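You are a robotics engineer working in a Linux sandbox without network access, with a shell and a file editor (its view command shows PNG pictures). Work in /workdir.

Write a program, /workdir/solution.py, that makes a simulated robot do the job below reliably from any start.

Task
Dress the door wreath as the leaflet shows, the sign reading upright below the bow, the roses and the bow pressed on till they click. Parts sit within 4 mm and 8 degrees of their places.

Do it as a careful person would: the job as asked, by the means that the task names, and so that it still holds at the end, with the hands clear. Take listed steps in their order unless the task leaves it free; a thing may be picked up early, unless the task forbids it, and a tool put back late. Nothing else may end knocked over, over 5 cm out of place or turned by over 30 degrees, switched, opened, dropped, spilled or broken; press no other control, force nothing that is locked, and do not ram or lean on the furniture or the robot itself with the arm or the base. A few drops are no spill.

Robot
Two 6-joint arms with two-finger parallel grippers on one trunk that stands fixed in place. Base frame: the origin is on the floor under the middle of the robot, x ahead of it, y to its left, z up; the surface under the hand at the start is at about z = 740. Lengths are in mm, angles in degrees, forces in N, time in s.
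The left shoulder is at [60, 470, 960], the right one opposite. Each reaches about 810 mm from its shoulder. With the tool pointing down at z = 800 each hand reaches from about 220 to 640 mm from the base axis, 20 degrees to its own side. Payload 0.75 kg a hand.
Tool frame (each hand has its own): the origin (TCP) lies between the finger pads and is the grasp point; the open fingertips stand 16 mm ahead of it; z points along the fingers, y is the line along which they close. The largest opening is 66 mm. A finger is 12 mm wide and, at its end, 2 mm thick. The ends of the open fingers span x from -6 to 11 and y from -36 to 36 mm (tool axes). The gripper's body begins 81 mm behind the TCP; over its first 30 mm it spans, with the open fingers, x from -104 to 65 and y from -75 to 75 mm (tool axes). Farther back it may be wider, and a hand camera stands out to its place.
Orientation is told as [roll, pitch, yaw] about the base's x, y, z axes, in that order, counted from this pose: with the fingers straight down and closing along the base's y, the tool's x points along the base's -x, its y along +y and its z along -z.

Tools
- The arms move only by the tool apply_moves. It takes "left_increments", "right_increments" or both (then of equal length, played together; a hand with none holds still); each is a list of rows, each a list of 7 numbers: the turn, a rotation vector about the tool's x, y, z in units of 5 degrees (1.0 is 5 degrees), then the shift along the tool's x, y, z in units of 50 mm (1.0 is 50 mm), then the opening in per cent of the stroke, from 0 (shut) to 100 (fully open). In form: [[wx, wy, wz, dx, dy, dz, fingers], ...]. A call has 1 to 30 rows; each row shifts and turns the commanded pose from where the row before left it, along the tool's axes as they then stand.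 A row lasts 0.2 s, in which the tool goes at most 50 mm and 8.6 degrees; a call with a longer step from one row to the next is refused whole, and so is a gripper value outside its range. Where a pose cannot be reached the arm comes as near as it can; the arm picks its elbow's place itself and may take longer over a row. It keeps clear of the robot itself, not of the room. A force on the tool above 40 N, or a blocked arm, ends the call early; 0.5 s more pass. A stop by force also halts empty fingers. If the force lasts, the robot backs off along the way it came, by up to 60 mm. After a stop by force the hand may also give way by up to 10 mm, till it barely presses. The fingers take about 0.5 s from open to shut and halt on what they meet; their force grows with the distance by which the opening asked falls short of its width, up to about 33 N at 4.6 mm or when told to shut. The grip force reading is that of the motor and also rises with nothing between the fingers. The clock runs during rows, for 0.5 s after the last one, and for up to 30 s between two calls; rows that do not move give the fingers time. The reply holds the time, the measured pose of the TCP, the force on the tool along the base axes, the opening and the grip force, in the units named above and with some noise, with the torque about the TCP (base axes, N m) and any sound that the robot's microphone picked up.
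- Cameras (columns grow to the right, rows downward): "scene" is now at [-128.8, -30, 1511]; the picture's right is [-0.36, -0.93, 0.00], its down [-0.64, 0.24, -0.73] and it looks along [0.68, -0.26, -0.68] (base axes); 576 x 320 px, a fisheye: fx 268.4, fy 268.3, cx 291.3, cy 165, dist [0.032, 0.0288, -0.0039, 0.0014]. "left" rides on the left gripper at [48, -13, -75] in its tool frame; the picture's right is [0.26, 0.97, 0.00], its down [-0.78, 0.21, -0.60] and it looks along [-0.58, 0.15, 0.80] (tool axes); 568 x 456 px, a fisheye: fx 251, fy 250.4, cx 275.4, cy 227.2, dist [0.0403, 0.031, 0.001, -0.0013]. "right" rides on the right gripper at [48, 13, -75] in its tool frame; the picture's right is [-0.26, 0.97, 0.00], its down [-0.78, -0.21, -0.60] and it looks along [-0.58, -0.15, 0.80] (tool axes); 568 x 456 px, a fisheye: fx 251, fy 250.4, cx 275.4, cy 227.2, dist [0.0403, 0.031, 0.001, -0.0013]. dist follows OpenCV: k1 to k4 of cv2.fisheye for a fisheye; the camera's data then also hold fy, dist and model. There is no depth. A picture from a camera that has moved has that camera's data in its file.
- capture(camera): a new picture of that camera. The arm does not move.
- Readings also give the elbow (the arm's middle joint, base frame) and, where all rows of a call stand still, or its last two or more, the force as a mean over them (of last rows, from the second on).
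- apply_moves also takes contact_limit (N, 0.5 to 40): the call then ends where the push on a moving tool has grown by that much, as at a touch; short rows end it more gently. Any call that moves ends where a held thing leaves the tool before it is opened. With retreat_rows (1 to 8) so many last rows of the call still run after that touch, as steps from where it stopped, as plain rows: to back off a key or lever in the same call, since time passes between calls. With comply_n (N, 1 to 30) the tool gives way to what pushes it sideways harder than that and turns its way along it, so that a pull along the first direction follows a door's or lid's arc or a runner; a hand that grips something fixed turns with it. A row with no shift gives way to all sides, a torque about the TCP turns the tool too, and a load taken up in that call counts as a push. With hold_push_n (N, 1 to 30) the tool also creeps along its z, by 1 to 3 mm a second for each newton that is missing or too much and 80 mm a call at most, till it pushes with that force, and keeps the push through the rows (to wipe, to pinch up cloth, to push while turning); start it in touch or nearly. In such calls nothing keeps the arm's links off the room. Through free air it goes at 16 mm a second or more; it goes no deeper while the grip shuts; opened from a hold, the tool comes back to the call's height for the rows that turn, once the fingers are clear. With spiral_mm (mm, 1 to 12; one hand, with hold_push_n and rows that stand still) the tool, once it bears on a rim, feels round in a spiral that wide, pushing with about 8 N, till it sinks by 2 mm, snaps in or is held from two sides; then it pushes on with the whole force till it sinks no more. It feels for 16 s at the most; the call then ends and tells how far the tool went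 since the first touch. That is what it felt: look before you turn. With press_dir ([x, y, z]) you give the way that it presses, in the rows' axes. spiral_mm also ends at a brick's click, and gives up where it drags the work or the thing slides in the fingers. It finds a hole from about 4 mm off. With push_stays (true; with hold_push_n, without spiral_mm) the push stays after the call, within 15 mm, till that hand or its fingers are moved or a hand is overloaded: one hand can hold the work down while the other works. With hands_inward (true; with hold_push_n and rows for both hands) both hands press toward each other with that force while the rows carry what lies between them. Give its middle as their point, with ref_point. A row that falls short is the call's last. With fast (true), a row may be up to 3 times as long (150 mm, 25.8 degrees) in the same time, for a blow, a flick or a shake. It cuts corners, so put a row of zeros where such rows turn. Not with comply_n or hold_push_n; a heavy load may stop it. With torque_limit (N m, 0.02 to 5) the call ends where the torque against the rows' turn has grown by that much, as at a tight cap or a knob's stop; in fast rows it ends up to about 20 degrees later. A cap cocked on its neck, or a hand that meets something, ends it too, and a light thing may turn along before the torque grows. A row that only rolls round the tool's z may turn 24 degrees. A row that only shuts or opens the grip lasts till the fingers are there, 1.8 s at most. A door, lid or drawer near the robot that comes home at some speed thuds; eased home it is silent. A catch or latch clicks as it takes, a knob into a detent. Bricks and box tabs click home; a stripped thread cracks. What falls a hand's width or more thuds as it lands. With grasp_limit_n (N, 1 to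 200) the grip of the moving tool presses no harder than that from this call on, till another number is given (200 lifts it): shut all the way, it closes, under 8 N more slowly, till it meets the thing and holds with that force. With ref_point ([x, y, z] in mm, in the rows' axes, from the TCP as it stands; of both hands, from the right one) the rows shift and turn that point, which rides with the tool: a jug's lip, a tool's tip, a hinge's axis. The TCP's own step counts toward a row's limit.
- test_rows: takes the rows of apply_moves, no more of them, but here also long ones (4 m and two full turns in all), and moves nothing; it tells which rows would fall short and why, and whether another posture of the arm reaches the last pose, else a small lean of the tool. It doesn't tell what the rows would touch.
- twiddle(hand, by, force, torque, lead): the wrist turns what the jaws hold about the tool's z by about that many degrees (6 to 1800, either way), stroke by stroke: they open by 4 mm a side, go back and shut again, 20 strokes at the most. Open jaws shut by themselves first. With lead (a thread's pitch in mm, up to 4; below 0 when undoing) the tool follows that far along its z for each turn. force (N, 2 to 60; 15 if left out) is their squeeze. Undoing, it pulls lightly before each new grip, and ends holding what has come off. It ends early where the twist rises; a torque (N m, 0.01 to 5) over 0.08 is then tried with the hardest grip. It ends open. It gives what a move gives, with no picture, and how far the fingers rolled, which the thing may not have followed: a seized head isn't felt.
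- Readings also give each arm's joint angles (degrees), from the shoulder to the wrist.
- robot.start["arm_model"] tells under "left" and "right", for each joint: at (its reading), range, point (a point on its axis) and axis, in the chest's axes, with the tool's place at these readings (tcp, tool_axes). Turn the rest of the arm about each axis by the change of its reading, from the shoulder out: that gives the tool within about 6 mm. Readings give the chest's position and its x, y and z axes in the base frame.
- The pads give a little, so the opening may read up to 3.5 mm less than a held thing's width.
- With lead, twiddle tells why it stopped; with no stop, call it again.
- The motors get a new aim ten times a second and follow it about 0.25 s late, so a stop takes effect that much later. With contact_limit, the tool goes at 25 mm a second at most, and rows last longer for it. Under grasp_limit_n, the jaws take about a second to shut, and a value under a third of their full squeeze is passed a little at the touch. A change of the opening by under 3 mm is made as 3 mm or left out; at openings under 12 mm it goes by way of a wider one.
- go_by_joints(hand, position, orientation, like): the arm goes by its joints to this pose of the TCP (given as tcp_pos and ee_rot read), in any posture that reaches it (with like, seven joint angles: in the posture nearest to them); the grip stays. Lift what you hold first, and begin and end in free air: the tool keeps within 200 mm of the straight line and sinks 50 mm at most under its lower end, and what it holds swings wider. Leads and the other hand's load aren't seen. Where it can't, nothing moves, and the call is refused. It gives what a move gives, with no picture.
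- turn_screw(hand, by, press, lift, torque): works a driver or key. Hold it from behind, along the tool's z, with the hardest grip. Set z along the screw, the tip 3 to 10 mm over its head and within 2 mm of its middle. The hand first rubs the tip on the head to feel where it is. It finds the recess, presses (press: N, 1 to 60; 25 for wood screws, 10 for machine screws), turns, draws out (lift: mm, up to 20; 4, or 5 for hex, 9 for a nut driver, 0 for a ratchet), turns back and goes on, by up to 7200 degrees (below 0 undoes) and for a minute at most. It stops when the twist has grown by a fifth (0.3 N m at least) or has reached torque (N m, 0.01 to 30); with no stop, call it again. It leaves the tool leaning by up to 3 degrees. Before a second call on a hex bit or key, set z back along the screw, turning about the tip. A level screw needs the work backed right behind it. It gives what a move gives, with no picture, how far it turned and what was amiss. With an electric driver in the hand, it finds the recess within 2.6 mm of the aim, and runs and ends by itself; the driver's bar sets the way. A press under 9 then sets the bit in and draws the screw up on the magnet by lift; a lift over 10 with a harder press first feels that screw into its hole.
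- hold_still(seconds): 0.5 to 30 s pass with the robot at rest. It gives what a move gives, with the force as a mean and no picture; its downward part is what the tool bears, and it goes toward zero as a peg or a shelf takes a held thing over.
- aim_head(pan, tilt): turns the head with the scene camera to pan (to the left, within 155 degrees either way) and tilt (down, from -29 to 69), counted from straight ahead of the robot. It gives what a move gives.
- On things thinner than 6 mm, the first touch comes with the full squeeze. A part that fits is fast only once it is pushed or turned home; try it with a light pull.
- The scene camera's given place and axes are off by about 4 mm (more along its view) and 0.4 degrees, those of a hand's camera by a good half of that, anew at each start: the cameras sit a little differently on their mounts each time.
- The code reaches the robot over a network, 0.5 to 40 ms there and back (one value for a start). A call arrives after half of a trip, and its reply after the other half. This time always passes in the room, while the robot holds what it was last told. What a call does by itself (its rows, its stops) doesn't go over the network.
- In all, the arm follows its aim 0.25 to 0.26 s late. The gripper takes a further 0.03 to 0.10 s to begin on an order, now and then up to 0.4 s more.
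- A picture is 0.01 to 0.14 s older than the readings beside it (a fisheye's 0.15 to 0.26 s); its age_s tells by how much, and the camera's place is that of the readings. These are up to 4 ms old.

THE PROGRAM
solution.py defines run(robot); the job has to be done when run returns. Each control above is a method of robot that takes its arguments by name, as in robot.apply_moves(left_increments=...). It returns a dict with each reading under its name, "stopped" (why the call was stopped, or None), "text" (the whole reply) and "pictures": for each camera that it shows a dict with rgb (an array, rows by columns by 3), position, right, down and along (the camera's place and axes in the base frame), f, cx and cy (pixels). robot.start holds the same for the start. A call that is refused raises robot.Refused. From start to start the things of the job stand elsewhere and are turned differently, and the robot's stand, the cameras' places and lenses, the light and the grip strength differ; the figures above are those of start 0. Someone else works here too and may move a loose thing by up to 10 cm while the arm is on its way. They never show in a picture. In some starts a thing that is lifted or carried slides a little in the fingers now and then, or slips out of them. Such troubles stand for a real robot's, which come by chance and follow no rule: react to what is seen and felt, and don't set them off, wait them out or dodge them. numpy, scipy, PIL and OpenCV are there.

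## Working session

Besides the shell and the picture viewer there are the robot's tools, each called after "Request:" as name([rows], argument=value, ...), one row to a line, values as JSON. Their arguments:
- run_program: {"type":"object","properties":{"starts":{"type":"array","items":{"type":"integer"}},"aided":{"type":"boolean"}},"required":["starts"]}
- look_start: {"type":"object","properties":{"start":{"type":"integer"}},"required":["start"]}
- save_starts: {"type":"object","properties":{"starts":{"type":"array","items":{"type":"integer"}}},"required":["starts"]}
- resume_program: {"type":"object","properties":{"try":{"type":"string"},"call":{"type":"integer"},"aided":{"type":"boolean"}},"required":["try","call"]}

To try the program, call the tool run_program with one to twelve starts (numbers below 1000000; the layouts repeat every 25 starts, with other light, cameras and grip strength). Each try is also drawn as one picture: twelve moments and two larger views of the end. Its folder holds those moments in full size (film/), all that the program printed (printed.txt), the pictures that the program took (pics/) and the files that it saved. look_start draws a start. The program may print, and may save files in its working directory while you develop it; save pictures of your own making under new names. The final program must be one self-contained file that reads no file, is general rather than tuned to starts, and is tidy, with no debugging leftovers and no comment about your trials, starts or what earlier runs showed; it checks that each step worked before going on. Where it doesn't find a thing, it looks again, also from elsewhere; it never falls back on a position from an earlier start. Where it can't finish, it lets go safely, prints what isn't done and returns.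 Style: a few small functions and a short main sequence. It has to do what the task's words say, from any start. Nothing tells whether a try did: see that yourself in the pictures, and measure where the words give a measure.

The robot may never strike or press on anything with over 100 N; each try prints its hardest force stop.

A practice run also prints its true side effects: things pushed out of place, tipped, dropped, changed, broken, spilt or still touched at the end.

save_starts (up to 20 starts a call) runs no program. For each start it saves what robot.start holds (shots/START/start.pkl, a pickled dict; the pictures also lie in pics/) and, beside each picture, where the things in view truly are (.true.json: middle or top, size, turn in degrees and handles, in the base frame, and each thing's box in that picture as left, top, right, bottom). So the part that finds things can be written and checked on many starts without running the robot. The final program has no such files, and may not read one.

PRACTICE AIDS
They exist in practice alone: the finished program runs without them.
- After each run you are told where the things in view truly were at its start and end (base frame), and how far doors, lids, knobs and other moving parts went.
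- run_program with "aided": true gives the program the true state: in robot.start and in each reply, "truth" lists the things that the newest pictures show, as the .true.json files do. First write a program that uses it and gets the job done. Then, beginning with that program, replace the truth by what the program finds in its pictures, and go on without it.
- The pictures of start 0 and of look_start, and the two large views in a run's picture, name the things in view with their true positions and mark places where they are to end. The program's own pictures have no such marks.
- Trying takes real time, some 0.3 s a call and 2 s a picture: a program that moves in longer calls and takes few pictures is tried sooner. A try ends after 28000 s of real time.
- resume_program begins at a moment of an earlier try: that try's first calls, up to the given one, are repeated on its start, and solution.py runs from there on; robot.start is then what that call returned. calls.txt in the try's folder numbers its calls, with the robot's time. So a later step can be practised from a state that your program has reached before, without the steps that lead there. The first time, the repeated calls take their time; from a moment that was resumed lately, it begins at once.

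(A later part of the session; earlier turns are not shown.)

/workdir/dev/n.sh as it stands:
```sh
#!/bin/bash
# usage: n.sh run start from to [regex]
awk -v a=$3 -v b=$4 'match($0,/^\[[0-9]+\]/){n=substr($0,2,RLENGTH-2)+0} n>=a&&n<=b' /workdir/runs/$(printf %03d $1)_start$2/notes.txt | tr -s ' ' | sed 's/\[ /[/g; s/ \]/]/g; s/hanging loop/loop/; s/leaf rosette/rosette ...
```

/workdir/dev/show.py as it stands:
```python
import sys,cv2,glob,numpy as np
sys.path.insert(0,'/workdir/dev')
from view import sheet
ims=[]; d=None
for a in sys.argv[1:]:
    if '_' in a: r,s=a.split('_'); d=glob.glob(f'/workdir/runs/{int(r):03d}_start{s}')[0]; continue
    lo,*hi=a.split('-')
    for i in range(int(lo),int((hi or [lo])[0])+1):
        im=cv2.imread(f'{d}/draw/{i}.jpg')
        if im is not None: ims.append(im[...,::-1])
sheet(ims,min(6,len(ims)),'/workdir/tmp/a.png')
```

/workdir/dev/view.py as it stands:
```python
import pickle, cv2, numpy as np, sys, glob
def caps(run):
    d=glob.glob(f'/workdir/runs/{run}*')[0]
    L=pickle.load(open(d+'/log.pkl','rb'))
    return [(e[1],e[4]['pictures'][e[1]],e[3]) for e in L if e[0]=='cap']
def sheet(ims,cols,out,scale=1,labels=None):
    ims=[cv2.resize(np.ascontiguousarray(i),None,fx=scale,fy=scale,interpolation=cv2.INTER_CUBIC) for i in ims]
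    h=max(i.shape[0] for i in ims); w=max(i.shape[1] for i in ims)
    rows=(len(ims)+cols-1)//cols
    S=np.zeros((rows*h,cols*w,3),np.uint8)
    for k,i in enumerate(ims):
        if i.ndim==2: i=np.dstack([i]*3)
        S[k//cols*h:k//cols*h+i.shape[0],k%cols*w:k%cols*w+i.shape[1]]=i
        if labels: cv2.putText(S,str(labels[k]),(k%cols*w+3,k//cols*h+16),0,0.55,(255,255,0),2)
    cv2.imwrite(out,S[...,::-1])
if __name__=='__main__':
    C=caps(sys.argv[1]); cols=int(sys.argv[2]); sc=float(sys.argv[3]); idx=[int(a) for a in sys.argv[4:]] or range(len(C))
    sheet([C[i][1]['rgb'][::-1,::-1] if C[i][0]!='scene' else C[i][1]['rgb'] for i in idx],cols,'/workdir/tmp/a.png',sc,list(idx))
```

Request:
run_program(starts=[50,51,52,53,55,62,66,69,70,71,72,73], aided=true)

```text
start 50: the program ran to its end; ended at 1934 s after 1424 calls; force stops 0; side effects: none; picture: runs/050_start50/film.png
truly, at the start (base frame, mm): vine ring middle [490.0, -70.0, 772.0], turned -90.0 degrees; leaf rosette middle [638.0, 267.0, 754.0], turned 117.0 degrees; leaf rosette middle [617.0, 141.0, 754.0], turned -65.0 degrees; leaf rosette middle [496.0, 292.0, 754.0], turned 13.0 degrees; leaf rosette middle [504.0, 144.0, 754.0], turned -15.0 degrees; welcome sign middle [380.0, 195.0, 761.0], turned -90.0 degrees; hanging loop middle [612.0, -270.0, 754.0], turned -90.0 degrees; red rose head middle [365.0, -260.0, 771.0], turned -90.0 degrees; red rose head middle [412.0, -381.0, 771.0], turned 167.0 degrees; red rose head middle [587.0, -456.0, 771.0], turned -92.0 degrees; red rose head middle [511.0, -537.0, 762.0], turned -33.0 degrees; white rose head middle [526.0, -352.0, 769.0], turned -52.0 degrees; white rose head middle [437.0, -257.0, 769.0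], turned -11.0 degrees; white rose head middle [399.0, -524.0, 760.0], turned 123.0 degrees; gold bow middle [665.0, -381.0, 763.0], turned 179.0 degrees; wreath board middle [495.0, -70.0, 749.0], turned -90.0 degrees
truly, at the end (base frame, mm): vine ring middle [426.0, -48.0, 772.0], turned -90.0 degrees; leaf rosette middle [499.0, 26.0, 780.0], turned 55.0 degrees; leaf rosette middle [497.0, -123.0, 780.0], turned -90.0 degrees; leaf rosette middle [358.0, 20.0, 780.0], turned -16.0 degrees; leaf rosette middle [356.0, -124.0, 780.0], turned -93.0 degrees; welcome sign middle [425.0, -48.0, 777.0], turned -90.0 degrees; hanging loop middle [558.0, -48.0, 779.0], turned -90.0 degrees; red rose head middle [496.0, 23.0, 808.0], turned 23.0 degrees; red rose head middle [354.0, 22.0, 808.0], turned -46.0 degrees; red rose head middle [497.0, -119.0, 808.0], turned -34.0 degrees; red rose head middle [355.0, -120.0, 808.0], turned 21.0 degrees; white rose head middle [326.0, -49.0, 807.0], turned 21.0 degrees; white rose head middle [425.0, 52.0, 807.0], turned 75.0 degrees; white rose head middle [426.0, -148.0, 807.0], turned 150.0 degrees; gold bow middle [513.0, -48.0, 800.0], turned -89.0 degrees; folded pink t-shirt middle [495.0, 475.0, 771.0], turned -89.0 degrees
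The wreath is dressed.

start 51: the program ran to its end; ended at 3648 s after 2700 calls; force stops 0; side effects: none; picture: runs/050_start51/film.png
truly, at the start (base frame, mm): vine ring middle [562.0, 23.0, 772.0], turned 4.0 degrees; leaf rosette middle [688.0, 370.0, 754.0], turned -157.0 degrees; leaf rosette middle [656.0, 238.0, 754.0], turned -65.0 degrees; leaf rosette middle [542.0, 359.0, 754.0], turned -40.0 degrees; leaf rosette middle [543.0, 241.0, 754.0], turned -15.0 degrees; welcome sign middle [419.0, 292.0, 761.0], turned -90.0 degrees; hanging loop middle [652.0, -173.0, 754.0], turned -90.0 degrees; red rose head middle [373.0, -3.0, 771.0], turned 155.0 degrees; red rose head middle [490.0, -248.0, 771.0], turned -90.0 degrees; red rose head middle [438.0, -428.0, 762.0], turned 168.0 degrees; red rose head middle [567.0, -266.0, 771.0], turned 92.0 degrees; white rose head middle [370.0, -236.0, 769.0], turned 0.0 degrees; white rose head middle [553.0, -152.0, 769.0], turned -96.0 degrees; white rose head middle [487.0, -333.0, 769.0], turned -90.0 degrees; gold bow middle [674.0, -387.0, 758.0], turned 64.0 degrees; wreath board middle [534.0, 27.0, 749.0], turned -90.0 degrees
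truly, at the end (base frame, mm): vine ring middle [468.0, -25.0, 772.0], turned -87.0 degrees; leaf rosette middle [531.0, 48.0, 780.0], turned -157.0 degrees; leaf rosette middle [543.0, -95.0, 780.0], turned -93.0 degrees; leaf rosette middle [394.0, 37.0, 780.0], turned -86.0 degrees; leaf rosette middle [406.0, -101.0, 780.0], turned -15.0 degrees; welcome sign middle [469.0, -25.0, 777.0], turned -87.0 degrees; hanging loop middle [600.0, -21.0, 777.0], turned -92.0 degrees; red rose head middle [534.0, 50.0, 808.0], turned 30.0 degrees; red rose head middle [393.0, 41.0, 808.0], turned -4.0 degrees; red rose head middle [402.0, -100.0, 808.0], turned -148.0 degrees; red rose head middle [543.0, -92.0, 808.0], turned 95.0 degrees; white rose head middle [368.0, -31.0, 807.0], turned 77.0 degrees; white rose head middle [462.0, 74.0, 807.0], turned -148.0 degrees; white rose head middle [474.0, -125.0, 807.0], turned -107.0 degrees; gold bow middle [451.0, -296.0, 763.0], turned -1.0 degrees; folded pink t-shirt middle [545.0, 575.0, 771.0], turned -89.0 degrees
out of reach
1842 the hanging loop on the ring is out of reach
1859 the hanging loop on the ring is out of reach
1923 the hanging loop on the ring is out of reach
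1939 the hanging loop on the ring is out of reach
1955 the hanging loop on the ring is out of reach
1971 the hanging loop on the ring is out of reach
1987 the hanging loop on the ring is out of reach
2004 the hanging loop on the ring is out of reach
2021 the hanging loop on the ring is out of reach
2037 the hanging loop on the ring is out of reach
2097 the hanging loop on the ring is out of reach
2114 the hanging loop on the ring is out of reach
2130 the hanging loop on the ring is out of reach
2146 the hanging loop on the ring is out of reach
2162 the hanging loop on the ring is out of reach
2178 the hanging loop on the ring is out of reach
2195 the hanging loop on the ring is out of reach
2211 the hanging loop on the ring is out of reach
2261 the bow did not get to its peg
2311 the hanging loop on the ring is out of reach
2329 the hanging loop on the ring is out of reach
2345 the hanging loop on the ring is out of reach
2361 the hanging loop on the ring is out of reach
2377 the hanging loop on the ring is out of reach
2393 the hanging loop on the ring is out of reach
2410 the hanging loop on the ring is out of reach
2426 the hanging loop on the ring is out of reach
2483 the hanging loop on the ring is out of reach
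2500 the hanging loop on the ring is out of reach
2517 the hanging loop on the ring is out of reach
2534 the hanging loop on the ring is out of reach
2550 the hanging loop on the ring is out of reach
2567 the hanging loop on the ring is out of reach
2584 the hanging loop on the ring is out of reach
2601 the hanging loop on the ring is out of reach
2664 the hanging loop on the ring is out of reach
2680 the hanging loop on the ring is out of reach
2696 the hanging loop on the ring is out of reach
t
    let_go(bench)
    ~~~~~~^^^^^^^
  File "solution.py", line 1387, in let_go
    arm.fingers(min(arm.width + 20, 66))
    ~~~~~~~~~~~^^^^^^^^^^^^^^^^^^^^^^^^^
  File "solution.py", line 271, in fingers
    self.send([], rest=2, **options)
    ~~~~~~~~~^^^^^^^^^^^^^^^^^^^^^^^
  File "solution.py", line 184, in send
    reply = self.robot.apply_moves(**{self.name + "_increments": rows[first:first + 30]}, **options)
  File "solution.py", line 1769, in call
    assert STATE['n']<KEEP.get('limit',2700),'too many calls'
           ^^^^^^^^^^^^^^^^^^^^^^^^^^^^^^^^^
AssertionError: too many calls

start 52: the program ran to its end; ended at 2137 s after 1526 calls; force stops 0; side effects: none; picture: runs/050_start52/film.png
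truly, at the start (base frame, mm): vine ring middle [490.0, -70.0, 772.0], turned -90.0 degrees; leaf rosette middle [632.0, 299.0, 754.0], turned 100.0 degrees; leaf rosette middle [617.0, 141.0, 754.0], turned -65.0 degrees; leaf rosette middle [502.0, 277.0, 754.0], turned -80.0 degrees; leaf rosette middle [504.0, 144.0, 754.0], turned -15.0 degrees; welcome sign middle [380.0, 195.0, 761.0], turned -90.0 degrees; hanging loop middle [612.0, -270.0, 754.0], turned -90.0 degrees; red rose head middle [365.0, -260.0, 771.0], turned -90.0 degrees; red rose head middle [450.0, -345.0, 771.0], turned -90.0 degrees; red rose head middle [322.0, -420.0, 771.0], turned -157.0 degrees; red rose head middle [566.0, -490.0, 759.0], turned 4.0 degrees; white rose head middle [534.0, -396.0, 769.0], turned 34.0 degrees; white rose head middle [463.0, -243.0, 769.0], turned -37.0 degrees; white rose head middle [393.0, -518.0, 760.0], turned -7.0 degrees; gold bow middle [724.0, -299.0, 754.0], turned 73.0 degrees; wreath board middle [495.0, -70.0, 749.0], turned -90.0 degrees
truly, at the end (base frame, mm): vine ring middle [427.0, -50.0, 772.0], turned -87.0 degrees; leaf rosette middle [496.0, 29.0, 780.0], turned 58.0 degrees; leaf rosette middle [501.0, -120.0, 780.0], turned -87.0 degrees; leaf rosette middle [353.0, 13.0, 780.0], turned -86.0 degrees; leaf rosette middle [361.0, -128.0, 780.0], turned -86.0 degrees; welcome sign middle [427.0, -50.0, 777.0], turned -87.0 degrees; hanging loop middle [559.0, -44.0, 779.0], turned -89.0 degrees; red rose head middle [494.0, 25.0, 808.0], turned 38.0 degrees; red rose head middle [352.0, 17.0, 808.0], turned -45.0 degrees; red rose head middle [502.0, -116.0, 808.0], turned 107.0 degrees; red rose head middle [360.0, -124.0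, 808.0], turned -142.0 degrees; white rose head middle [327.0, -55.0, 807.0], turned 78.0 degrees; white rose head middle [421.0, 50.0, 807.0], turned -101.0 degrees; white rose head middle [433.0, -149.0, 807.0], turned 15.0 degrees; gold bow middle [514.0, -45.0, 800.0], turned -87.0 degrees; folded pink t-shirt middle [495.0, 475.0, 771.0], turned -89.0 degrees
The wreath is dressed.

start 53: the program ran to its end; ended at 1217 s after 850 calls; force stops 0; side effects: none; picture: runs/050_start53/film.png
truly, at the start (base frame, mm): vine ring middle [490.0, 80.0, 772.0], turned -90.0 degrees; leaf rosette middle [668.0, 433.0, 754.0], turned 80.0 degrees; leaf rosette middle [640.0, 305.0, 754.0], turned -126.0 degrees; leaf rosette middle [487.0, 436.0, 754.0], turned -106.0 degrees; leaf rosette middle [504.0, 294.0, 754.0], turned -15.0 degrees; welcome sign middle [380.0, 345.0, 761.0], turned -90.0 degrees; hanging loop middle [612.0, -120.0, 754.0], turned -90.0 degrees; red rose head middle [365.0, -110.0, 771.0], turned -90.0 degrees; red rose head middle [473.0, -193.0, 771.0], turned -21.0 degrees; red rose head middle [343.0, -231.0, 771.0], turned 87.0 degrees; red rose head middle [593.0, -405.0, 762.0], turned 6.0 degrees; white rose head middle [440.0, -417.0, 760.0], turned 34.0 degrees; white rose head middle [513.0, -99.0, 769.0], turned 55.0 degrees; white rose head middle [447.0, -280.0, 769.0], turned -90.0 degrees; gold bow middle [649.0, -258.0, 763.0], turned 45.0 degrees; wreath board middle [495.0, 80.0, 749.0], turned -90.0 degrees
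truly, at the end (base frame, mm): vine ring middle [451.0, 32.0, 772.0], turned -89.0 degrees; leaf rosette middle [523.0, 107.0, 781.0], turned 53.0 degrees; leaf rosette middle [523.0, -41.0, 780.0], turned -92.0 degrees; leaf rosette middle [375.0, 100.0, 780.0], turned -161.0 degrees; leaf rosette middle [382.0, -44.0, 780.0], turned -88.0 degrees; welcome sign middle [461.0, 100.0, 778.0], turned -112.0 degrees; hanging loop middle [612.0, -120.0, 754.0], turned -90.0 degrees; red rose head middle [365.0, -110.0, 771.0], turned -90.0 degrees; red rose head middle [473.0, -193.0, 771.0], turned -21.0 degrees; red rose head middle [343.0, -231.0, 771.0], turned 87.0 degrees; red rose head middle [593.0, -405.0, 762.0], turned 6.0 degrees; white rose head middle [440.0, -417.0, 760.0], turned 34.0 degrees; white rose head middle [523.0, -104.0, 766.0], turned 81.0 degrees; white rose head middle [447.0, -280.0, 769.0], turned -90.0 degrees; gold bow middle [649.0, -258.0, 763.0], turned 45.0 degrees; folded pink t-shirt middle [495.0, 625.0, 771.0], turned -89.0 degrees
588 the left arm stopped short: stopped in row 16 (left hand): the held thing left the tool; the commanded pose is now the measured one
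608 the sign is out of reach
646 the sign is out of reach
685 the sign is out of reach
724 the sign is out of reach
763 the sign is out of reach
803 the sign is out of reach
842 the sign is out of reach
Not done: the sign on the left peg (the sign is out of reach).
Not done: the hanging loop on the top peg (not put on).
Not done: the red rose on the top left peg (not put on).
Not done: the red rose on the bottom left peg (not put on).
Not done: the red rose on the top right peg (not put on).
Not done: the red rose on the bottom right peg (not put on).
Not done: the white rose on the left peg (not put on).
Not done: the white rose on the bottom peg (not put on).
Not done: the white rose on the right peg (not put on).
Not done: the bow on the top peg (not put on).

start 55: the program ran to its end; ended at 2047 s after 1416 calls; force stops 0; side effects: none; picture: runs/050_start55/film.png
truly, at the start (base frame, mm): vine ring middle [413.0, 27.0, 772.0], turned -95.0 degrees; leaf rosette middle [656.0, 193.0, 754.0], turned 3.0 degrees; leaf rosette middle [617.0, -11.0, 754.0], turned -100.0 degrees; leaf rosette middle [503.0, 362.0, 754.0], turned -40.0 degrees; leaf rosette middle [504.0, 244.0, 754.0], turned -15.0 degrees; welcome sign middle [380.0, 295.0, 761.0], turned -90.0 degrees; hanging loop middle [609.0, -132.0, 754.0], turned -71.0 degrees; red rose head middle [365.0, -160.0, 771.0], turned -90.0 degrees; red rose head middle [460.0, -235.0, 771.0], turned 105.0 degrees; red rose head middle [324.0, -351.0, 771.0], turned 156.0 degrees; red rose head middle [583.0, -390.0, 759.0], turned 66.0 degrees; white rose head middle [365.0, -245.0, 769.0], turned -90.0 degrees; white rose head middle [496.0, -156.0, 769.0], turned 101.0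 degrees; white rose head middle [416.0, -418.0, 760.0], turned 135.0 degrees; gold bow middle [621.0, -275.0, 763.0], turned -36.0 degrees; wreath board middle [495.0, 30.0, 749.0], turned -90.0 degrees
truly, at the end (base frame, mm): vine ring middle [414.0, 24.0, 772.0], turned -92.0 degrees; leaf rosette middle [489.0, 95.0, 780.0], turned 53.0 degrees; leaf rosette middle [345.0, -46.0, 780.0], turned -20.0 degrees; leaf rosette middle [346.0, 92.0, 780.0], turned -91.0 degrees; leaf rosette middle [482.0, -53.0, 780.0], turned -90.0 degrees; welcome sign middle [414.0, 24.0, 777.0], turned -92.0 degrees; hanging loop middle [546.0, 19.0, 779.0], turned -92.0 degrees; red rose head middle [487.0, 92.0, 808.0], turned -23.0 degrees; red rose head middle [346.0, 97.0, 808.0], turned 73.0 degrees; red rose head middle [482.0, -50.0, 808.0], turned 60.0 degrees; red rose head middle [341.0, -45.0, 808.0], turned -91.0 degrees; white rose head middle [314.0, 27.0, 807.0], turned -56.0 degrees; white rose head middle [417.0, 123.0, 807.0], turned 60.0 degrees; white rose head middle [410.0, -76.0, 807.0], turned 132.0 degrees; gold bow middle [501.0, 22.0, 800.0], turned -98.0 degrees; folded pink t-shirt middle [495.0, 575.0, 771.0], turned -89.0 degrees
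The wreath is dressed.

start 62: the program ran to its end; ended at 2089 s after 1476 calls; force stops 0; side effects: none; picture: runs/050_start62/film.png
truly, at the start (base frame, mm): vine ring middle [503.0, -13.0, 772.0], turned -91.0 degrees; leaf rosette middle [685.0, 338.0, 754.0], turned 112.0 degrees; leaf rosette middle [633.0, 196.0, 754.0], turned -66.0 degrees; leaf rosette middle [532.0, 352.0, 754.0], turned 177.0 degrees; leaf rosette middle [480.0, 223.0, 754.0], turned -102.0 degrees; welcome sign middle [397.0, 254.0, 761.0], turned -91.0 degrees; hanging loop middle [605.0, -219.0, 754.0], turned 114.0 degrees; red rose head middle [332.0, -138.0, 771.0], turned -165.0 degrees; red rose head middle [459.0, -287.0, 771.0], turned -91.0 degrees; red rose head middle [590.0, -322.0, 771.0], turned 59.0 degrees; red rose head middle [539.0, -508.0, 762.0], turned -137.0 degrees; white rose head middle [309.0, 118.0, 760.0], turned -7.0 degrees; white rose head middle [505.0, -178.0, 769.0], turned 84.0 degrees; white rose head middle [386.0, -464.0, 760.0], turned -153.0 degrees; gold bow middle [747.0, -318.0, 754.0], turned -94.0 degrees; wreath board middle [508.0, -13.0, 749.0], turned -91.0 degrees
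truly, at the end (base frame, mm): vine ring middle [439.0, -8.0, 772.0], turned -87.0 degrees; leaf rosette middle [508.0, 69.0, 780.0], turned 55.0 degrees; leaf rosette middle [509.0, -76.0, 780.0], turned -161.0 degrees; leaf rosette middle [362.0, 63.0, 780.0], turned 129.0 degrees; leaf rosette middle [372.0, -86.0, 780.0], turned -85.0 degrees; welcome sign middle [438.0, -7.0, 777.0], turned -87.0 degrees; hanging loop middle [571.0, -2.0, 779.0], turned -87.0 degrees; red rose head middle [506.0, 66.0, 808.0], turned -147.0 degrees; red rose head middle [365.0, 60.0, 808.0], turned -121.0 degrees; red rose head middle [512.0, -75.0, 808.0], turned 112.0 degrees; red rose head middle [371.0, -82.0, 808.0], turned -76.0 degrees; white rose head middle [434.0, 92.0, 807.0], turned 6.0 degrees; white rose head middle [339.0, -12.0, 807.0], turned 161.0 degrees; white rose head middle [443.0, -108.0, 807.0], turned -137.0 degrees; gold bow middle [526.0, -4.0, 800.0], turned -87.0 degrees; folded pink t-shirt middle [495.0, 526.0, 771.0], turned -89.0 degrees
The wreath is dressed.

start 66: the program ran to its end; ended at 2248 s after 1618 calls; force stops 0; side effects: none; picture: runs/050_start66/film.png
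truly, at the start (base frame, mm): vine ring middle [440.0, 130.0, 772.0], turned -90.0 degrees; leaf rosette middle [730.0, 396.0, 745.0], turned 110.0 degrees; leaf rosette middle [596.0, 350.0, 754.0], turned -61.0 degrees; leaf rosette middle [451.0, 477.0, 754.0], turned 63.0 degrees; leaf rosette middle [454.0, 344.0, 754.0], turned -15.0 degrees; welcome sign middle [330.0, 395.0, 761.0], turned -90.0 degrees; hanging loop middle [554.0, -62.0, 754.0], turned 48.0 degrees; red rose head middle [322.0, -39.0, 771.0], turned 107.0 degrees; red rose head middle [400.0, -145.0, 771.0], turned -90.0 degrees; red rose head middle [301.0, -329.0, 762.0], turned 106.0 degrees; red rose head middle [479.0, -342.0, 762.0], turned -3.0 degrees; white rose head middle [315.0, -145.0, 769.0], turned -90.0 degrees; white rose head middle [456.0, -38.0, 769.0], turned 105.0 degrees; white rose head middle [388.0, -221.0, 769.0], turned -85.0 degrees; gold bow middle [592.0, -201.0, 763.0], turned -100.0 degrees; wreath board middle [445.0, 130.0, 749.0], turned -90.0 degrees
truly, at the end (base frame, mm): vine ring middle [374.0, 81.0, 772.0], turned -91.0 degrees; leaf rosette middle [443.0, 155.0, 780.0], turned 128.0 degrees; leaf rosette middle [445.0, 6.0, 780.0], turned -88.0 degrees; leaf rosette middle [307.0, 156.0, 780.0], turned 51.0 degrees; leaf rosette middle [307.0, 10.0, 780.0], turned -19.0 degrees; welcome sign middle [375.0, 82.0, 777.0], turned -90.0 degrees; hanging loop middle [507.0, 80.0, 779.0], turned -91.0 degrees; red rose head middle [446.0, 151.0, 808.0], turned 162.0 degrees; red rose head middle [304.0, 152.0, 808.0], turned -122.0 degrees; red rose head middle [303.0, 11.0, 808.0], turned -97.0 degrees; red rose head middle [444.0, 10.0,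 808.0], turned 109.0 degrees; white rose head middle [274.0, 82.0, 807.0], turned -129.0 degrees; white rose head middle [375.0, 181.0, 807.0], turned -149.0 degrees; white rose head middle [374.0, -19.0, 807.0], turned -43.0 degrees; gold bow middle [462.0, 80.0, 800.0], turned -90.0 degrees; folded pink t-shirt middle [445.0, 675.0, 771.0], turned -89.0 degrees
169 the fingers did not close on the peg as they should
193 the ring has been moved
The wreath is dressed.

start 69: the program ran to its end; ended at 2188 s after 1621 calls; force stops 0; side effects: none; picture: runs/050_start69/film.png
truly, at the start (base frame, mm): vine ring middle [422.0, 130.0, 772.0], turned -178.0 degrees; leaf rosette middle [610.0, 492.0, 754.0], turned 164.0 degrees; leaf rosette middle [589.0, 322.0, 754.0], turned -94.0 degrees; leaf rosette middle [495.0, 494.0, 754.0], turned -73.0 degrees; leaf rosette middle [454.0, 344.0, 754.0], turned -15.0 degrees; welcome sign middle [330.0, 395.0, 761.0], turned -90.0 degrees; hanging loop middle [620.0, 68.0, 754.0], turned -89.0 degrees; red rose head middle [315.0, -60.0, 771.0], turned -90.0 degrees; red rose head middle [381.0, -139.0, 771.0], turned -155.0 degrees; red rose head middle [289.0, -338.0, 762.0], turned -152.0 degrees; red rose head middle [513.0, -232.0, 771.0], turned 125.0 degrees; white rose head middle [483.0, -139.0, 769.0], turned 105.0 degrees; white rose head middle [457.0, -42.0, 769.0], turned 61.0 degrees; white rose head middle [409.0, -300.0, 760.0], turned -76.0 degrees; gold bow middle [683.0, -232.0, 754.0], turned -70.0 degrees; wreath board middle [445.0, 130.0, 749.0], turned -90.0 degrees
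truly, at the end (base frame, mm): vine ring middle [381.0, 81.0, 772.0], turned -88.0 degrees; leaf rosette middle [451.0, 159.0, 780.0], turned 55.0 degrees; leaf rosette middle [451.0, 13.0, 780.0], turned -162.0 degrees; leaf rosette middle [308.0, 145.0, 780.0], turned -88.0 degrees; leaf rosette middle [317.0, 7.0, 780.0], turned -13.0 degrees; welcome sign middle [382.0, 82.0, 777.0], turned -88.0 degrees; hanging loop middle [514.0, 87.0, 779.0], turned -87.0 degrees; red rose head middle [449.0, 155.0, 808.0], turned -69.0 degrees; red rose head middle [308.0, 149.0, 808.0], turned 169.0 degrees; red rose head middle [314.0, 8.0, 808.0], turned 149.0 degrees; red rose head middle [455.0, 14.0, 808.0], turned -142.0 degrees; white rose head middle [281.0, 77.0, 807.0], turned 139.0 degrees; white rose head middle [377.0, 181.0, 807.0], turned 157.0 degrees; white rose head middle [385.0, -19.0, 807.0], turned -110.0 degrees; gold bow middle [469.0, 85.0, 800.0], turned -87.0 degrees; folded pink t-shirt middle [445.0, 675.0, 771.0], turned -89.0 degrees
1441 something is in the way of the right hand
The wreath is dressed.

start 70: the program ran to its end; ended at 2006 s after 1481 calls; force stops 0; side effects: none; picture: runs/050_start70/film.png
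truly, at the start (base frame, mm): vine ring middle [540.0, -20.0, 772.0], turned -90.0 degrees; leaf rosette middle [665.0, 311.0, 754.0], turned -90.0 degrees; leaf rosette middle [646.0, 174.0, 754.0], turned 93.0 degrees; leaf rosette middle [539.0, 358.0, 754.0], turned -96.0 degrees; leaf rosette middle [517.0, 189.0, 754.0], turned -71.0 degrees; welcome sign middle [430.0, 245.0, 761.0], turned -90.0 degrees; hanging loop middle [662.0, -220.0, 754.0], turned -90.0 degrees; red rose head middle [435.0, -219.0, 771.0], turned 1.0 degrees; red rose head middle [549.0, -361.0, 771.0], turned 97.0 degrees; red rose head middle [420.0, -482.0, 762.0], turned -102.0 degrees; red rose head middle [625.0, -343.0, 771.0], turned -163.0 degrees; white rose head middle [415.0, -295.0, 769.0], turned -90.0 degrees; white rose head middle [512.0, -226.0, 769.0], turned -176.0 degrees; white rose head middle [511.0, -472.0, 760.0], turned -20.0 degrees; gold bow middle [759.0, -387.0, 754.0], turned 123.0 degrees; wreath board middle [545.0, -20.0, 749.0], turned -90.0 degrees
truly, at the end (base frame, mm): vine ring middle [479.0, -75.0, 772.0], turned -86.0 degrees; leaf rosette middle [542.0, -1.0, 780.0], turned -159.0 degrees; leaf rosette middle [556.0, -138.0, 780.0], turned 58.0 degrees; leaf rosette middle [401.0, -11.0, 780.0], turned -158.0 degrees; leaf rosette middle [409.0, -152.0, 780.0], turned -159.0 degrees; welcome sign middle [480.0, -75.0, 777.0], turned -86.0 degrees; hanging loop middle [611.0, -68.0, 779.0], turned -88.0 degrees; red rose head middle [545.0, 0.0, 808.0], turned 108.0 degrees; red rose head middle [404.0, -9.0, 808.0], turned -164.0 degrees; red rose head middle [413.0, -150.0, 808.0], turned -65.0 degrees; red rose head middle [554.0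, -141.0, 808.0], turned -166.0 degrees; white rose head middle [379.0, -81.0, 807.0], turned -107.0 degrees; white rose head middle [473.0, 25.0, 807.0], turned 126.0 degrees; white rose head middle [485.0, -175.0, 807.0], turned -9.0 degrees; gold bow middle [566.0, -70.0, 800.0], turned -86.0 degrees; folded pink t-shirt middle [545.0, 525.0, 771.0], turned -89.0 degrees
The wreath is dressed.

start 71: the program ran to its end; ended at 2156 s after 1572 calls; force stops 0; side effects: none; picture: runs/050_start71/film.png
truly, at the start (base frame, mm): vine ring middle [422.0, 10.0, 772.0], turned 179.0 degrees; leaf rosette middle [633.0, 397.0, 754.0], turned -112.0 degrees; leaf rosette middle [636.0, 224.0, 754.0], turned 160.0 degrees; leaf rosette middle [501.0, 398.0, 754.0], turned -154.0 degrees; leaf rosette middle [504.0, 244.0, 754.0], turned -15.0 degrees; welcome sign middle [380.0, 295.0, 761.0], turned -90.0 degrees; hanging loop middle [626.0, 100.0, 754.0], turned -36.0 degrees; red rose head middle [382.0, -167.0, 771.0], turned 0.0 degrees; red rose head middle [450.0, -245.0, 771.0], turned -90.0 degrees; red rose head middle [322.0, -422.0, 762.0], turned -6.0 degrees; red rose head middle [547.0, -198.0, 771.0], turned 108.0 degrees; white rose head middle [331.0, -255.0, 769.0], turned 62.0 degrees; white rose head middle [450.0, -160.0, 769.0], turned -90.0 degrees; white rose head middle [493.0, -425.0, 760.0], turned 127.0 degrees; gold bow middle [633.0, -316.0, 763.0], turned -54.0 degrees; wreath board middle [495.0, 30.0, 749.0], turned -90.0 degrees
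truly, at the end (base frame, mm): vine ring middle [428.0, 10.0, 772.0], turned -90.0 degrees; leaf rosette middle [494.0, 80.0, 780.0], turned -160.0 degrees; leaf rosette middle [497.0, -56.0, 780.0], turned 124.0 degrees; leaf rosette middle [353.0, 79.0, 780.0], turned -161.0 degrees; leaf rosette middle [358.0, -65.0, 780.0], turned -89.0 degrees; welcome sign middle [428.0, 11.0, 777.0], turned -89.0 degrees; hanging loop middle [560.0, 11.0, 779.0], turned -89.0 degrees; red rose head middle [498.0, 81.0, 808.0], turned -107.0 degrees; red rose head middle [499.0, -60.0, 808.0], turned -154.0 degrees; red rose head middle [358.0, -61.0, 808.0], turned 44.0 degrees; red rose head middle [357.0, 81.0, 808.0], turned 105.0 degrees; white rose head middle [328.0, 10.0, 807.0], turned 106.0 degrees; white rose head middle [427.0, 110.0, 807.0], turned -137.0 degrees; white rose head middle [428.0, -90.0, 807.0], turned 132.0 degrees; gold bow middle [515.0, 11.0, 800.0], turned -89.0 degrees; folded pink t-shirt middle [495.0, 575.0, 771.0], turned -89.0 degrees
The wreath is dressed.

start 72: the program ran to its end; ended at 2616 s after 1816 calls; force stops 0; side effects: none; picture: runs/050_start72/film.png
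truly, at the start (base frame, mm): vine ring middle [490.0, 30.0, 772.0], turned -90.0 degrees; leaf rosette middle [724.0, 384.0, 745.0], turned -134.0 degrees; leaf rosette middle [646.0, 230.0, 754.0], turned 14.0 degrees; leaf rosette middle [481.0, 395.0, 754.0], turned -168.0 degrees; leaf rosette middle [528.0, 245.0, 754.0], turned -3.0 degrees; welcome sign middle [380.0, 295.0, 761.0], turned -90.0 degrees; hanging loop middle [597.0, -184.0, 754.0], turned 37.0 degrees; red rose head middle [365.0, -160.0, 771.0], turned -90.0 degrees; red rose head middle [445.0, -272.0, 771.0], turned 129.0 degrees; red rose head middle [313.0, -411.0, 762.0], turned 18.0 degrees; red rose head middle [570.0, -389.0, 760.0], turned -56.0 degrees; white rose head middle [297.0, -231.0, 758.0], turned 83.0 degrees; white rose head middle [502.0, -150.0, 769.0], turned -150.0 degrees; white rose head middle [449.0, -417.0, 760.0], turned -78.0 degrees; gold bow middle [685.0, -318.0, 764.0], turned -102.0 degrees; wreath board middle [495.0, 30.0, 749.0], turned -90.0 degrees
truly, at the end (base frame, mm): vine ring middle [424.0, -23.0, 772.0], turned -88.0 degrees; leaf rosette middle [490.0, 53.0, 780.0], turned 129.0 degrees; leaf rosette middle [500.0, -93.0, 780.0], turned -18.0 degrees; leaf rosette middle [349.0, 49.0, 780.0], turned 128.0 degrees; leaf rosette middle [359.0, -97.0, 780.0], turned -17.0 degrees; welcome sign middle [425.0, -23.0, 777.0], turned -88.0 degrees; hanging loop middle [556.0, -18.0, 779.0], turned -86.0 degrees; red rose head middle [493.0, 50.0, 808.0], turned -12.0 degrees; red rose head middle [351.0, 45.0, 808.0], turned -109.0 degrees; red rose head middle [356.0, -96.0, 808.0], turned 75.0 degrees; red rose head middle [497.0, -92.0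, 808.0], turned 38.0 degrees; white rose head middle [427.0, -123.0, 807.0], turned -2.0 degrees; white rose head middle [421.0, 77.0, 807.0], turned 168.0 degrees; white rose head middle [324.0, -26.0, 807.0], turned 22.0 degrees; gold bow middle [511.0, -21.0, 800.0], turned -89.0 degrees; folded pink t-shirt middle [495.0, 576.0, 771.0], turned -89.0 degrees
1533 the bow is no longer where it was
The wreath is dressed.

start 73: the program ran to its end; ended at 2371 s after 1697 calls; force stops 0; side effects: none; picture: runs/050_start73/film.png
truly, at the start (base frame, mm): vine ring middle [516.0, 114.0, 772.0], turned -2.0 degrees; leaf rosette middle [642.0, 485.0, 754.0], turned -112.0 degrees; leaf rosette middle [608.0, 339.0, 754.0], turned -65.0 degrees; leaf rosette middle [493.0, 486.0, 754.0], turned -116.0 degrees; leaf rosette middle [495.0, 342.0, 754.0], turned -15.0 degrees; welcome sign middle [371.0, 392.0, 761.0], turned -90.0 degrees; hanging loop middle [329.0, 32.0, 753.0], turned -87.0 degrees; red rose head middle [358.0, -63.0, 771.0], turned -90.0 degrees; red rose head middle [491.0, -170.0, 771.0], turned 101.0 degrees; red rose head middle [360.0, -157.0, 771.0], turned 115.0 degrees; red rose head middle [590.0, -303.0, 762.0], turned 167.0 degrees; white rose head middle [504.0, -257.0, 769.0], turned 64.0 degrees; white rose head middle [574.0, -74.0, 769.0], turned 56.0 degrees; white rose head middle [382.0, -318.0, 760.0], turned 160.0 degrees; gold bow middle [601.0, -172.0, 763.0], turned -90.0 degrees; wreath board middle [487.0, 128.0, 749.0], turned -90.0 degrees
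truly, at the end (base frame, mm): vine ring middle [413.0, 76.0, 772.0], turned -87.0 degrees; leaf rosette middle [476.0, 150.0, 780.0], turned -160.0 degrees; leaf rosette middle [487.0, 6.0, 780.0], turned -88.0 degrees; leaf rosette middle [335.0, 142.0, 780.0], turned -159.0 degrees; leaf rosette middle [346.0, -2.0, 780.0], turned -87.0 degrees; welcome sign middle [412.0, 77.0, 777.0], turned -87.0 degrees; hanging loop middle [545.0, 82.0, 779.0], turned -90.0 degrees; red rose head middle [479.0, 151.0, 808.0], turned -26.0 degrees; red rose head middle [487.0, 10.0, 808.0], turned 158.0 degrees; red rose head middle [338.0, 143.0, 808.0], turned 52.0 degrees; red rose head middle [346.0, 2.0, 808.0], turned -168.0 degrees; white rose head middle [313.0, 71.0, 807.0], turned 90.0 degrees; white rose head middle [407.0, 176.0, 807.0], turned 45.0 degrees; white rose head middle [418.0, -23.0, 807.0], turned -126.0 degrees; gold bow middle [500.0, 81.0, 800.0], turned -86.0 degrees; folded pink t-shirt middle [495.0, 675.0, 771.0], turned -89.0 degrees
The wreath is dressed.
```

```bash
cd /workdir; W=190 dev/n.sh 50 51 1 1870 'TROUBLE|take hold|reach|check hang|plan bow|within|spin|goal' | grep -v 'goal 0' | head -120
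```

```text
[136] take hold vine [169.4 449.9 1] left 0 2.24
[174] take hold vine [140.4 415.6 0.4] left 1 2.23
[249] take hold peg [-104.9 -5 0] left 0 1.97
[276] reach rosette (5,) left [1.036570164135, 1.2950406275694704]
[357] reach rosette (7,) left [1.4080739915900433, 2.326509950521374]
[436] reach rosette (3,) left [1.3493291762390107, 0.8781573708908541]
[515] reach rosette (1,) left [4.925810095570499, 1.2598020037245323]
[601] reach sign (2, 6) left [1.299715250888894, 0.7551220584278677]
[682] reach loop (0,) right [3.060623436144417, 1.9883060297947492]
[682] take hold peg [4.5 -44.8 0] right 0 2.99
[798] take hold loop [0 0 0] right 0 3.57
[806] TROUBLE something is in the way of the right hand
[824] take hold loop [0 0 0] left 0 4.56
[873] reach red rose (1,) left [1.4649934721853457, 0.39779563080194663]
[994] reach red rose (3,) right [0.3072001509229038, 0.2015075069010141]
[1075] reach red rose (7,) right [0.42562155306856764, 3.752497538735885]
[1123] take hold leaf [0 0 0] right 2 7.27
[1191] reach red rose (5,) right [0.18342036320848037, 0.6413107640966983]
[1274] reach white rose (2,) right [1.399674808509054, 0.40241086374785984]
[1347] reach white rose (4,) right [0.29567292146875884, 0.3722826930850786]
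[1421] reach white rose (6,) right [0.31658317035675465, 3.339105396710262]
[1490] reach bow (0,) right [inf, 15.77838383924711]
[1523] within grasp [2.2 inf inf 16.7 16.7 16.8 16.9 inf inf inf 18.2]
[1534] take hold loop [0 0 0] right 0 19.06
[1549] TROUBLE something is in the way of the right hand
[1565] take hold loop [0 0 0] right 0 26.83
[1576] TROUBLE something is in the way of the right hand
[1592] take hold loop [0 0 0] right 0 35.53
[1592] TROUBLE the loop on the ring is out of reach
[1609] take hold loop [0 0 0] right 0 35.19
[1609] TROUBLE the loop on the ring is out of reach
[1624] take hold loop [0 0 0] right 0 35.12
[1624] TROUBLE the loop on the ring is out of reach
[1640] take hold loop [0 0 0] right 0 35.72
[1640] TROUBLE the loop on the ring is out of reach
[1657] take hold loop [0 0 0] right 0 35.96
[1657] TROUBLE the loop on the ring is out of reach
[1676] take hold loop [0 0 0] right 0 36.98
[1676] TROUBLE the loop on the ring is out of reach
[1682] plan bow 1 None inf
[1682] plan bow 73 right 20.4
[1682] plan bow 145 right 20.4
[1696] goal 47 18.2
[1730] within grasp [0.3 inf inf 3.5 3.6 3.5 3.4 3.3 3.3 3.3 3.4]
[1743] take hold loop [0 0 0] right 0 35.78
[1743] TROUBLE the loop on the ring is out of reach
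[1759] take hold loop [0 0 0] right 0 35.44
[1759] TROUBLE the loop on the ring is out of reach
[1775] take hold loop [0 0 0] right 0 35.21
[1775] TROUBLE the loop on the ring is out of reach
[1792] take hold loop [0 0 0] right 0 35.88
[1792] TROUBLE the loop on the ring is out of reach
[1808] take hold loop [0 0 0] right 0 35.94
[1808] TROUBLE the loop on the ring is out of reach
[1826] take hold loop [0 0 0] right 0 35.6
[1826] TROUBLE the loop on the ring is out of reach
[1842] take hold loop [0 0 0] right 0 36.0
[1842] TROUBLE the loop on the ring is out of reach
[1859] take hold loop [0 0 0] right 0 36.14
[1859] TROUBLE the loop on the ring is out of reach
[1865] plan bow 1 None inf
[1865] plan bow 73 right 18.6
[1865] plan bow 145 right 18.6
```

```bash
cd /workdir; W=190 dev/n.sh 50 53 540 660
```

```text
[551] ring 0.52 [447 32.2 774.1] 0.9 [0.6 -0.8 -1] ringerr [-4 0.2] -0.1 #67
[551] note left [('sig', 375, 344, 0.76)]
[565] inspect sign 0.7 [376.9 347.2 758.6] 1 0 parterr [-3.1 2.2 -0.4] T 0 yaw 0 #70
[565] plan sign 1 left 1.9
[572] last look sign 0.78 [-0.5 0.4 0.5] parterr [-3.6 2.6 0.1] T 0 yaw 0 #71
[583] grab sign 39.0 [-1.2 0.6 -3.1] [9.8 22.5 125.7 36.9 35.4 -111]
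[586] in_hand sign 0.67 [0.7 -0.3 7.2] [0.8 -0.7 0] #72
[586] goal 0 0.6
[588] >> [] stopped in row 16 (left hand): the held thing left the tool; the commanded pose is now the measured one
[588] TROUBLE the left arm stopped short: stopped in row 16 (left hand): the held thing left the tool; the commanded pose is now the measured one
[608] inspect sign 0.49 [456.2 102 775.9] 19 -20 parterr [-4.8 2 26.9] T 21 yaw 2 #75
[608] plan sign 1 None inf
[608] plan sign 73 None inf
[608] plan sign 145 None inf
[608] TROUBLE the sign is out of reach
[614] reach sign (2, 6) left [0.999438486051376, 0.6090286991952439]
[632] ring 0.48 [446.9 32.7 774.8] 0.8 [-0.1 0.5 0.8] ringerr [-4.1 0.7] -0.2 #76
[632] note left [('sig', 456, 80, 0.57), ('bow', 420, 65, 0.44)]
[646] inspect sign 0.48 [456.3 102.2 775.6] 20 -20 parterr [-4.7 2.2 26.6] T 21 yaw 2 #79
[646] plan sign 1 None inf
[646] plan sign 73 None inf
[646] plan sign 145 None inf
[646] TROUBLE the sign is out of reach
[653] reach sign (2, 6) left [0.9839589631624693, 0.5991837730289343]
```

View /workdir/runs/050_start53/film.png

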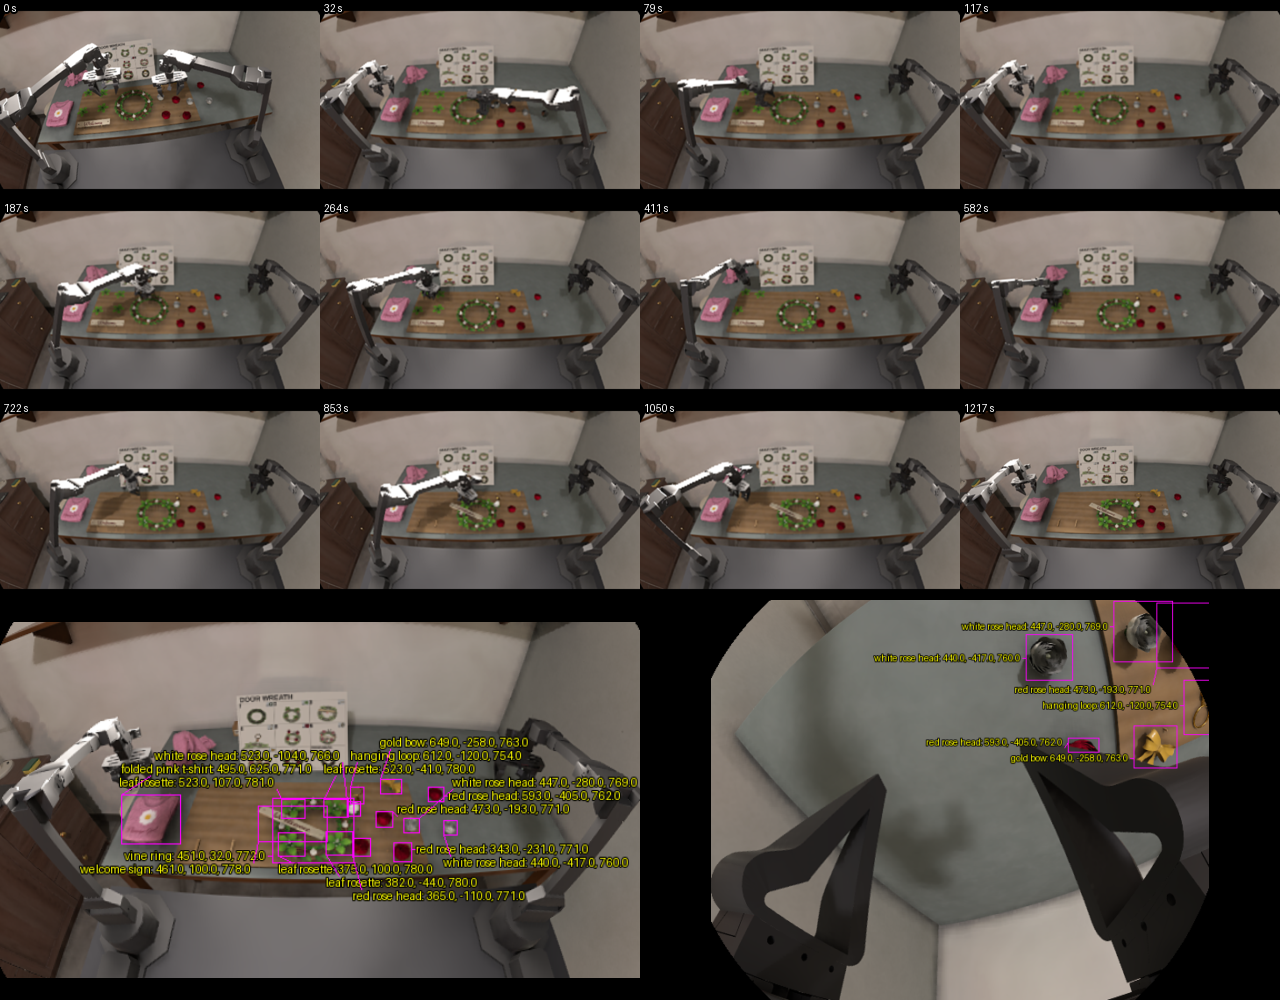

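```bash
cd /workdir; python3 dev/show.py 50_53 71-79; cp tmp/a.png tmp/b.png; W=200 dev/n.sh 50 51 680 872; W=200 dev/n.sh 50 51 1488 1612
```

```text
[682] ring 0.59 [467.2 32.5 774.5] 5.8 [-1.9 1.1 -0.1] ringerr [5.2 16.5] 1.8 #84
[682] check sign 0.76 [-0.2 0.2 1.7] 1.2 0.1 ringerr [5.2 16.5] 1.8 parterr [4 15.7 1.3] T 0 yaw 2 #87
[682] reach loop (0,) right [3.060623436144417, 1.9883060297947492]
[682] take hold peg [4.5 -44.8 0] right 0 2.99
[688] ring 0.55 [468 33.4 774.5] 5.7 [0.9 0.9 0] ringerr [6 17.4] 1.7 #88
[695] grab peg 4.0 [-1.1 -0.9 -3.4] [43.3 46.1 69.2 -1.9 54.4 -4.1]
[711] ring 0.53 [468.9 -6.5 774.2] 5.2 [-3.6 4.8 -0.3] ringerr [5.9 18.5] 1.2 #89
[729] ring 0.53 [468.6 -7.2 774.2] 5.0 [-0.2 -0.7 -0] ringerr [5.6 17.8] 1.0 #90
[729] note right [('red', 581, -250, 0.97), ('red', 458, -418, 0.97), ('red', 503, -229, 0.96), ('han', 677, -151, 1.07), ('bow', 689, -361, 0.78), ('whi', 389, -220, 0.85), ('whi', 566, -133, 0.83), 
[740] inspect loop 0.57 [631.2 -154 748.9] 2 2 parterr [10.7 19 0.9] T 1 yaw 2 #93
[740] plan loop 1 right 5.5
[746] last look loop 0.52 [-1.4 0.3 -0.3] parterr [9.3 19.4 0.6] T 1 yaw 2 #94
[758] grab loop 14.6 [-0.5 0.5 1] [24.1 54 66.4 26.9 33.5 -46.1]
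[761] in_hand loop 0.55 [1.1 -0.2 -0] [0.6 -0.4 0.2] #95
[761] goal 0 2.9
[765] in_hand loop 0.58 [1.1 -0.3 -0] [0.5 -0.3 0.1] #96
[765] ring 0.54 [467.7 -8.1 775.6] 5.0 [-0.9 -0.8 1.4] ringerr [4.7 16.9] 1.0 #97
[769] in_hand loop 0.59 [1.1 -0.2 -0.1] [0.2 -0.2 0.1] #98
[769] ring 0.51 [468.6 -8.2 774.8] 5.5 [0.9 -0.2 -0.8] ringerr [5.6 16.8] 1.5 #99
[779] hover [-0.8 -0.2 25] [40 58 48 12 44 -20] TRUE [-0.2 -0.2 22] tilt 3 yaw 0
[780] sink 5.18
[781] slide [1.1 -0.4 5]
[782] slide [3.3 1.3 -0.2]
[782] slide [3.3 1.3 -0.2]
[798] ring 0.46 [472.5 -10.3 775.8] 6.7 [3.9 -2 1.1] ringerr [7.5 16.7] 1.7 #100
[798] check loop 0.54 [-1 -0.4 0.6] 8.0 -15.2 ringerr [7.5 16.7] 1.7 parterr [6 19.5 11] T 8 yaw 2 #103
[798] take hold loop [0 0 0] right 0 3.57
[803] ring 0.41 [473 -12.3 775.4] 7.6 [0.5 -2 -0.5] ringerr [8 14.7] 2.6 #104
[804] settle 0 [-4.4 -1.6 -14.2]
[805] settle 1 [-1.7 -0.9 -7]
[805] ease 1 [-1.7 -0.9 -7] [-6.1 -2.5 -21.2]
[806] TROUBLE something is in the way of the right hand
[824] ring 0.46 [472.6 -10.5 775.8] 6.8 [0.1 -0.3 0] ringerr [7.6 16.5] 1.8 #105
[824] check loop 0.54 [-1.7 -0.3 2.4] 8.9 -15.3 ringerr [7.6 16.5] 1.8 parterr [5.3 19.4 12.3] T 8 yaw 1 #108
[824] take hold loop [0 0 0] left 0 4.56
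[830] ring 0.29 [471.5 -10.3 774.6] 6.7 [-1.1 0.3 -1.3] ringerr [6.5 16.7] 1.7 #109
[840] ring 0.55 [471.5 -9.9 774.4] 6.6 [-1.1 0.6 -1.4] ringerr [6.5 17.1] 1.6 #110
[843] ring 0.3 [468.9 -6.6 775] 4.3 [-2.6 3.4 0.6] ringerr [3.9 20.4] -0.7 #111
[844] settle 0 [-2.4 -1.4 4.7]
[853] grab loop 13.9 [0.7 -0.1 1.6] [44.1 59.1 52.1 -6.8 29 16]
[1490] reach bow (0,) right [inf, 15.77838383924711]
[1509] ring 0.53 [474.1 -8 774.2] 4.7 [-1 0.3 -0.7] ringerr [6.1 18] 1.7 #215
[1509] note right [('bow', 692, -361, 0.8)]
[1523] inspect bow 0.43 [679.8 -358.3 748.9] 32 158 parterr [16.6 23.5 29.9] T 33 yaw 4 #218
[1523] within grasp [2.2 inf inf 16.7 16.7 16.8 16.9 inf inf inf 18.2]
[1534] ring 0.54 [474.8 -9.7 775.4] 4.8 [0.6 -1.7 1.3] ringerr [6.8 16.3] 1.8 #219
[1534] check loop 0.53 [-0.9 0.5 0.1] 8.5 -5.4 ringerr [6.8 16.3] 1.8 parterr [5.9 19.1 11.3] T 9 yaw 1 #222
[1534] take hold loop [0 0 0] right 0 19.06
[1539] ring 0.53 [473.8 -9.3 775.1] 5.3 [-1 0.4 -0.4] ringerr [5.8 16.7] 2.3 #223
[1540] settle 0 [2.4 0.2 5.5]
[1542] settle 2 [-2 -0 -4.8]
[1543] settle 3 [-2.3 0.6 -5.7]
[1547] settle 2 [2.5 0.2 5]
[1548] settle 3 [1.7 0.1 4.8]
[1548] ease 3 [1.7 0.1 4.8] [7.1 -2.1 18.6]
[1549] TROUBLE something is in the way of the right hand
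[1565] ring 0.55 [474 -10.1 775.4] 4.9 [-0.7 -0.4 -0.1] ringerr [6 15.9] 1.9 #224
[1565] check loop 0.52 [-0.3 0.7 -0.7] 9.0 -5.7 ringerr [6 15.9] 1.9 parterr [5.7 19 10.6] T 9 yaw 1 #227
[1565] take hold loop [0 0 0] right 0 26.83
[1570] ring 0.53 [473.3 -9.8 774.6] 5.1 [-0.7 0.3 -0.8] ringerr [5.3 16.2] 2.1 #228
[1572] settle 0 [1.1 0.9 5.1]
[1573] settle 1 [1.4 1.1 5.2]
[1574] settle 2 [1.3 1.5 4.7]
[1575] settle 3 [1.3 1.3 5.2]
[1575] ease 3 [1.3 1.3 5.2] [5.1 4.8 20.2]
[1576] TROUBLE something is in the way of the right hand
[1592] ring 0.53 [475 -9.5 775.2] 5.0 [0.9 0.6 -0.1] ringerr [7 15.5] 2.0 #229
[1592] check loop 0.52 [-0.9 0.5 -0.5] 8.3 -5.6 ringerr [7 15.5] 2.0 parterr [5.1 19.6 10.4] T 9 yaw 1 #232
[1592] take hold loop [0 0 0] right 0 35.53
[1592] TROUBLE the loop on the ring is out of reach
[1609] ring 0.54 [474.6 -9.7 775.6] 5.0 [-0.4 -0.2 0.4] ringerr [6.6 15.3] 2.0 #233
[1609] check loop 0.52 [-0.2 0.7 -0.8] 8.6 -5.7 ringerr [6.6 15.3] 2.0 parterr [5.4 19.6 10.7] T 9 yaw 1 #236
[1609] take hold loop [0 0 0] right 0 35.19
[1609] TROUBLE the loop on the ring is out of reach
```

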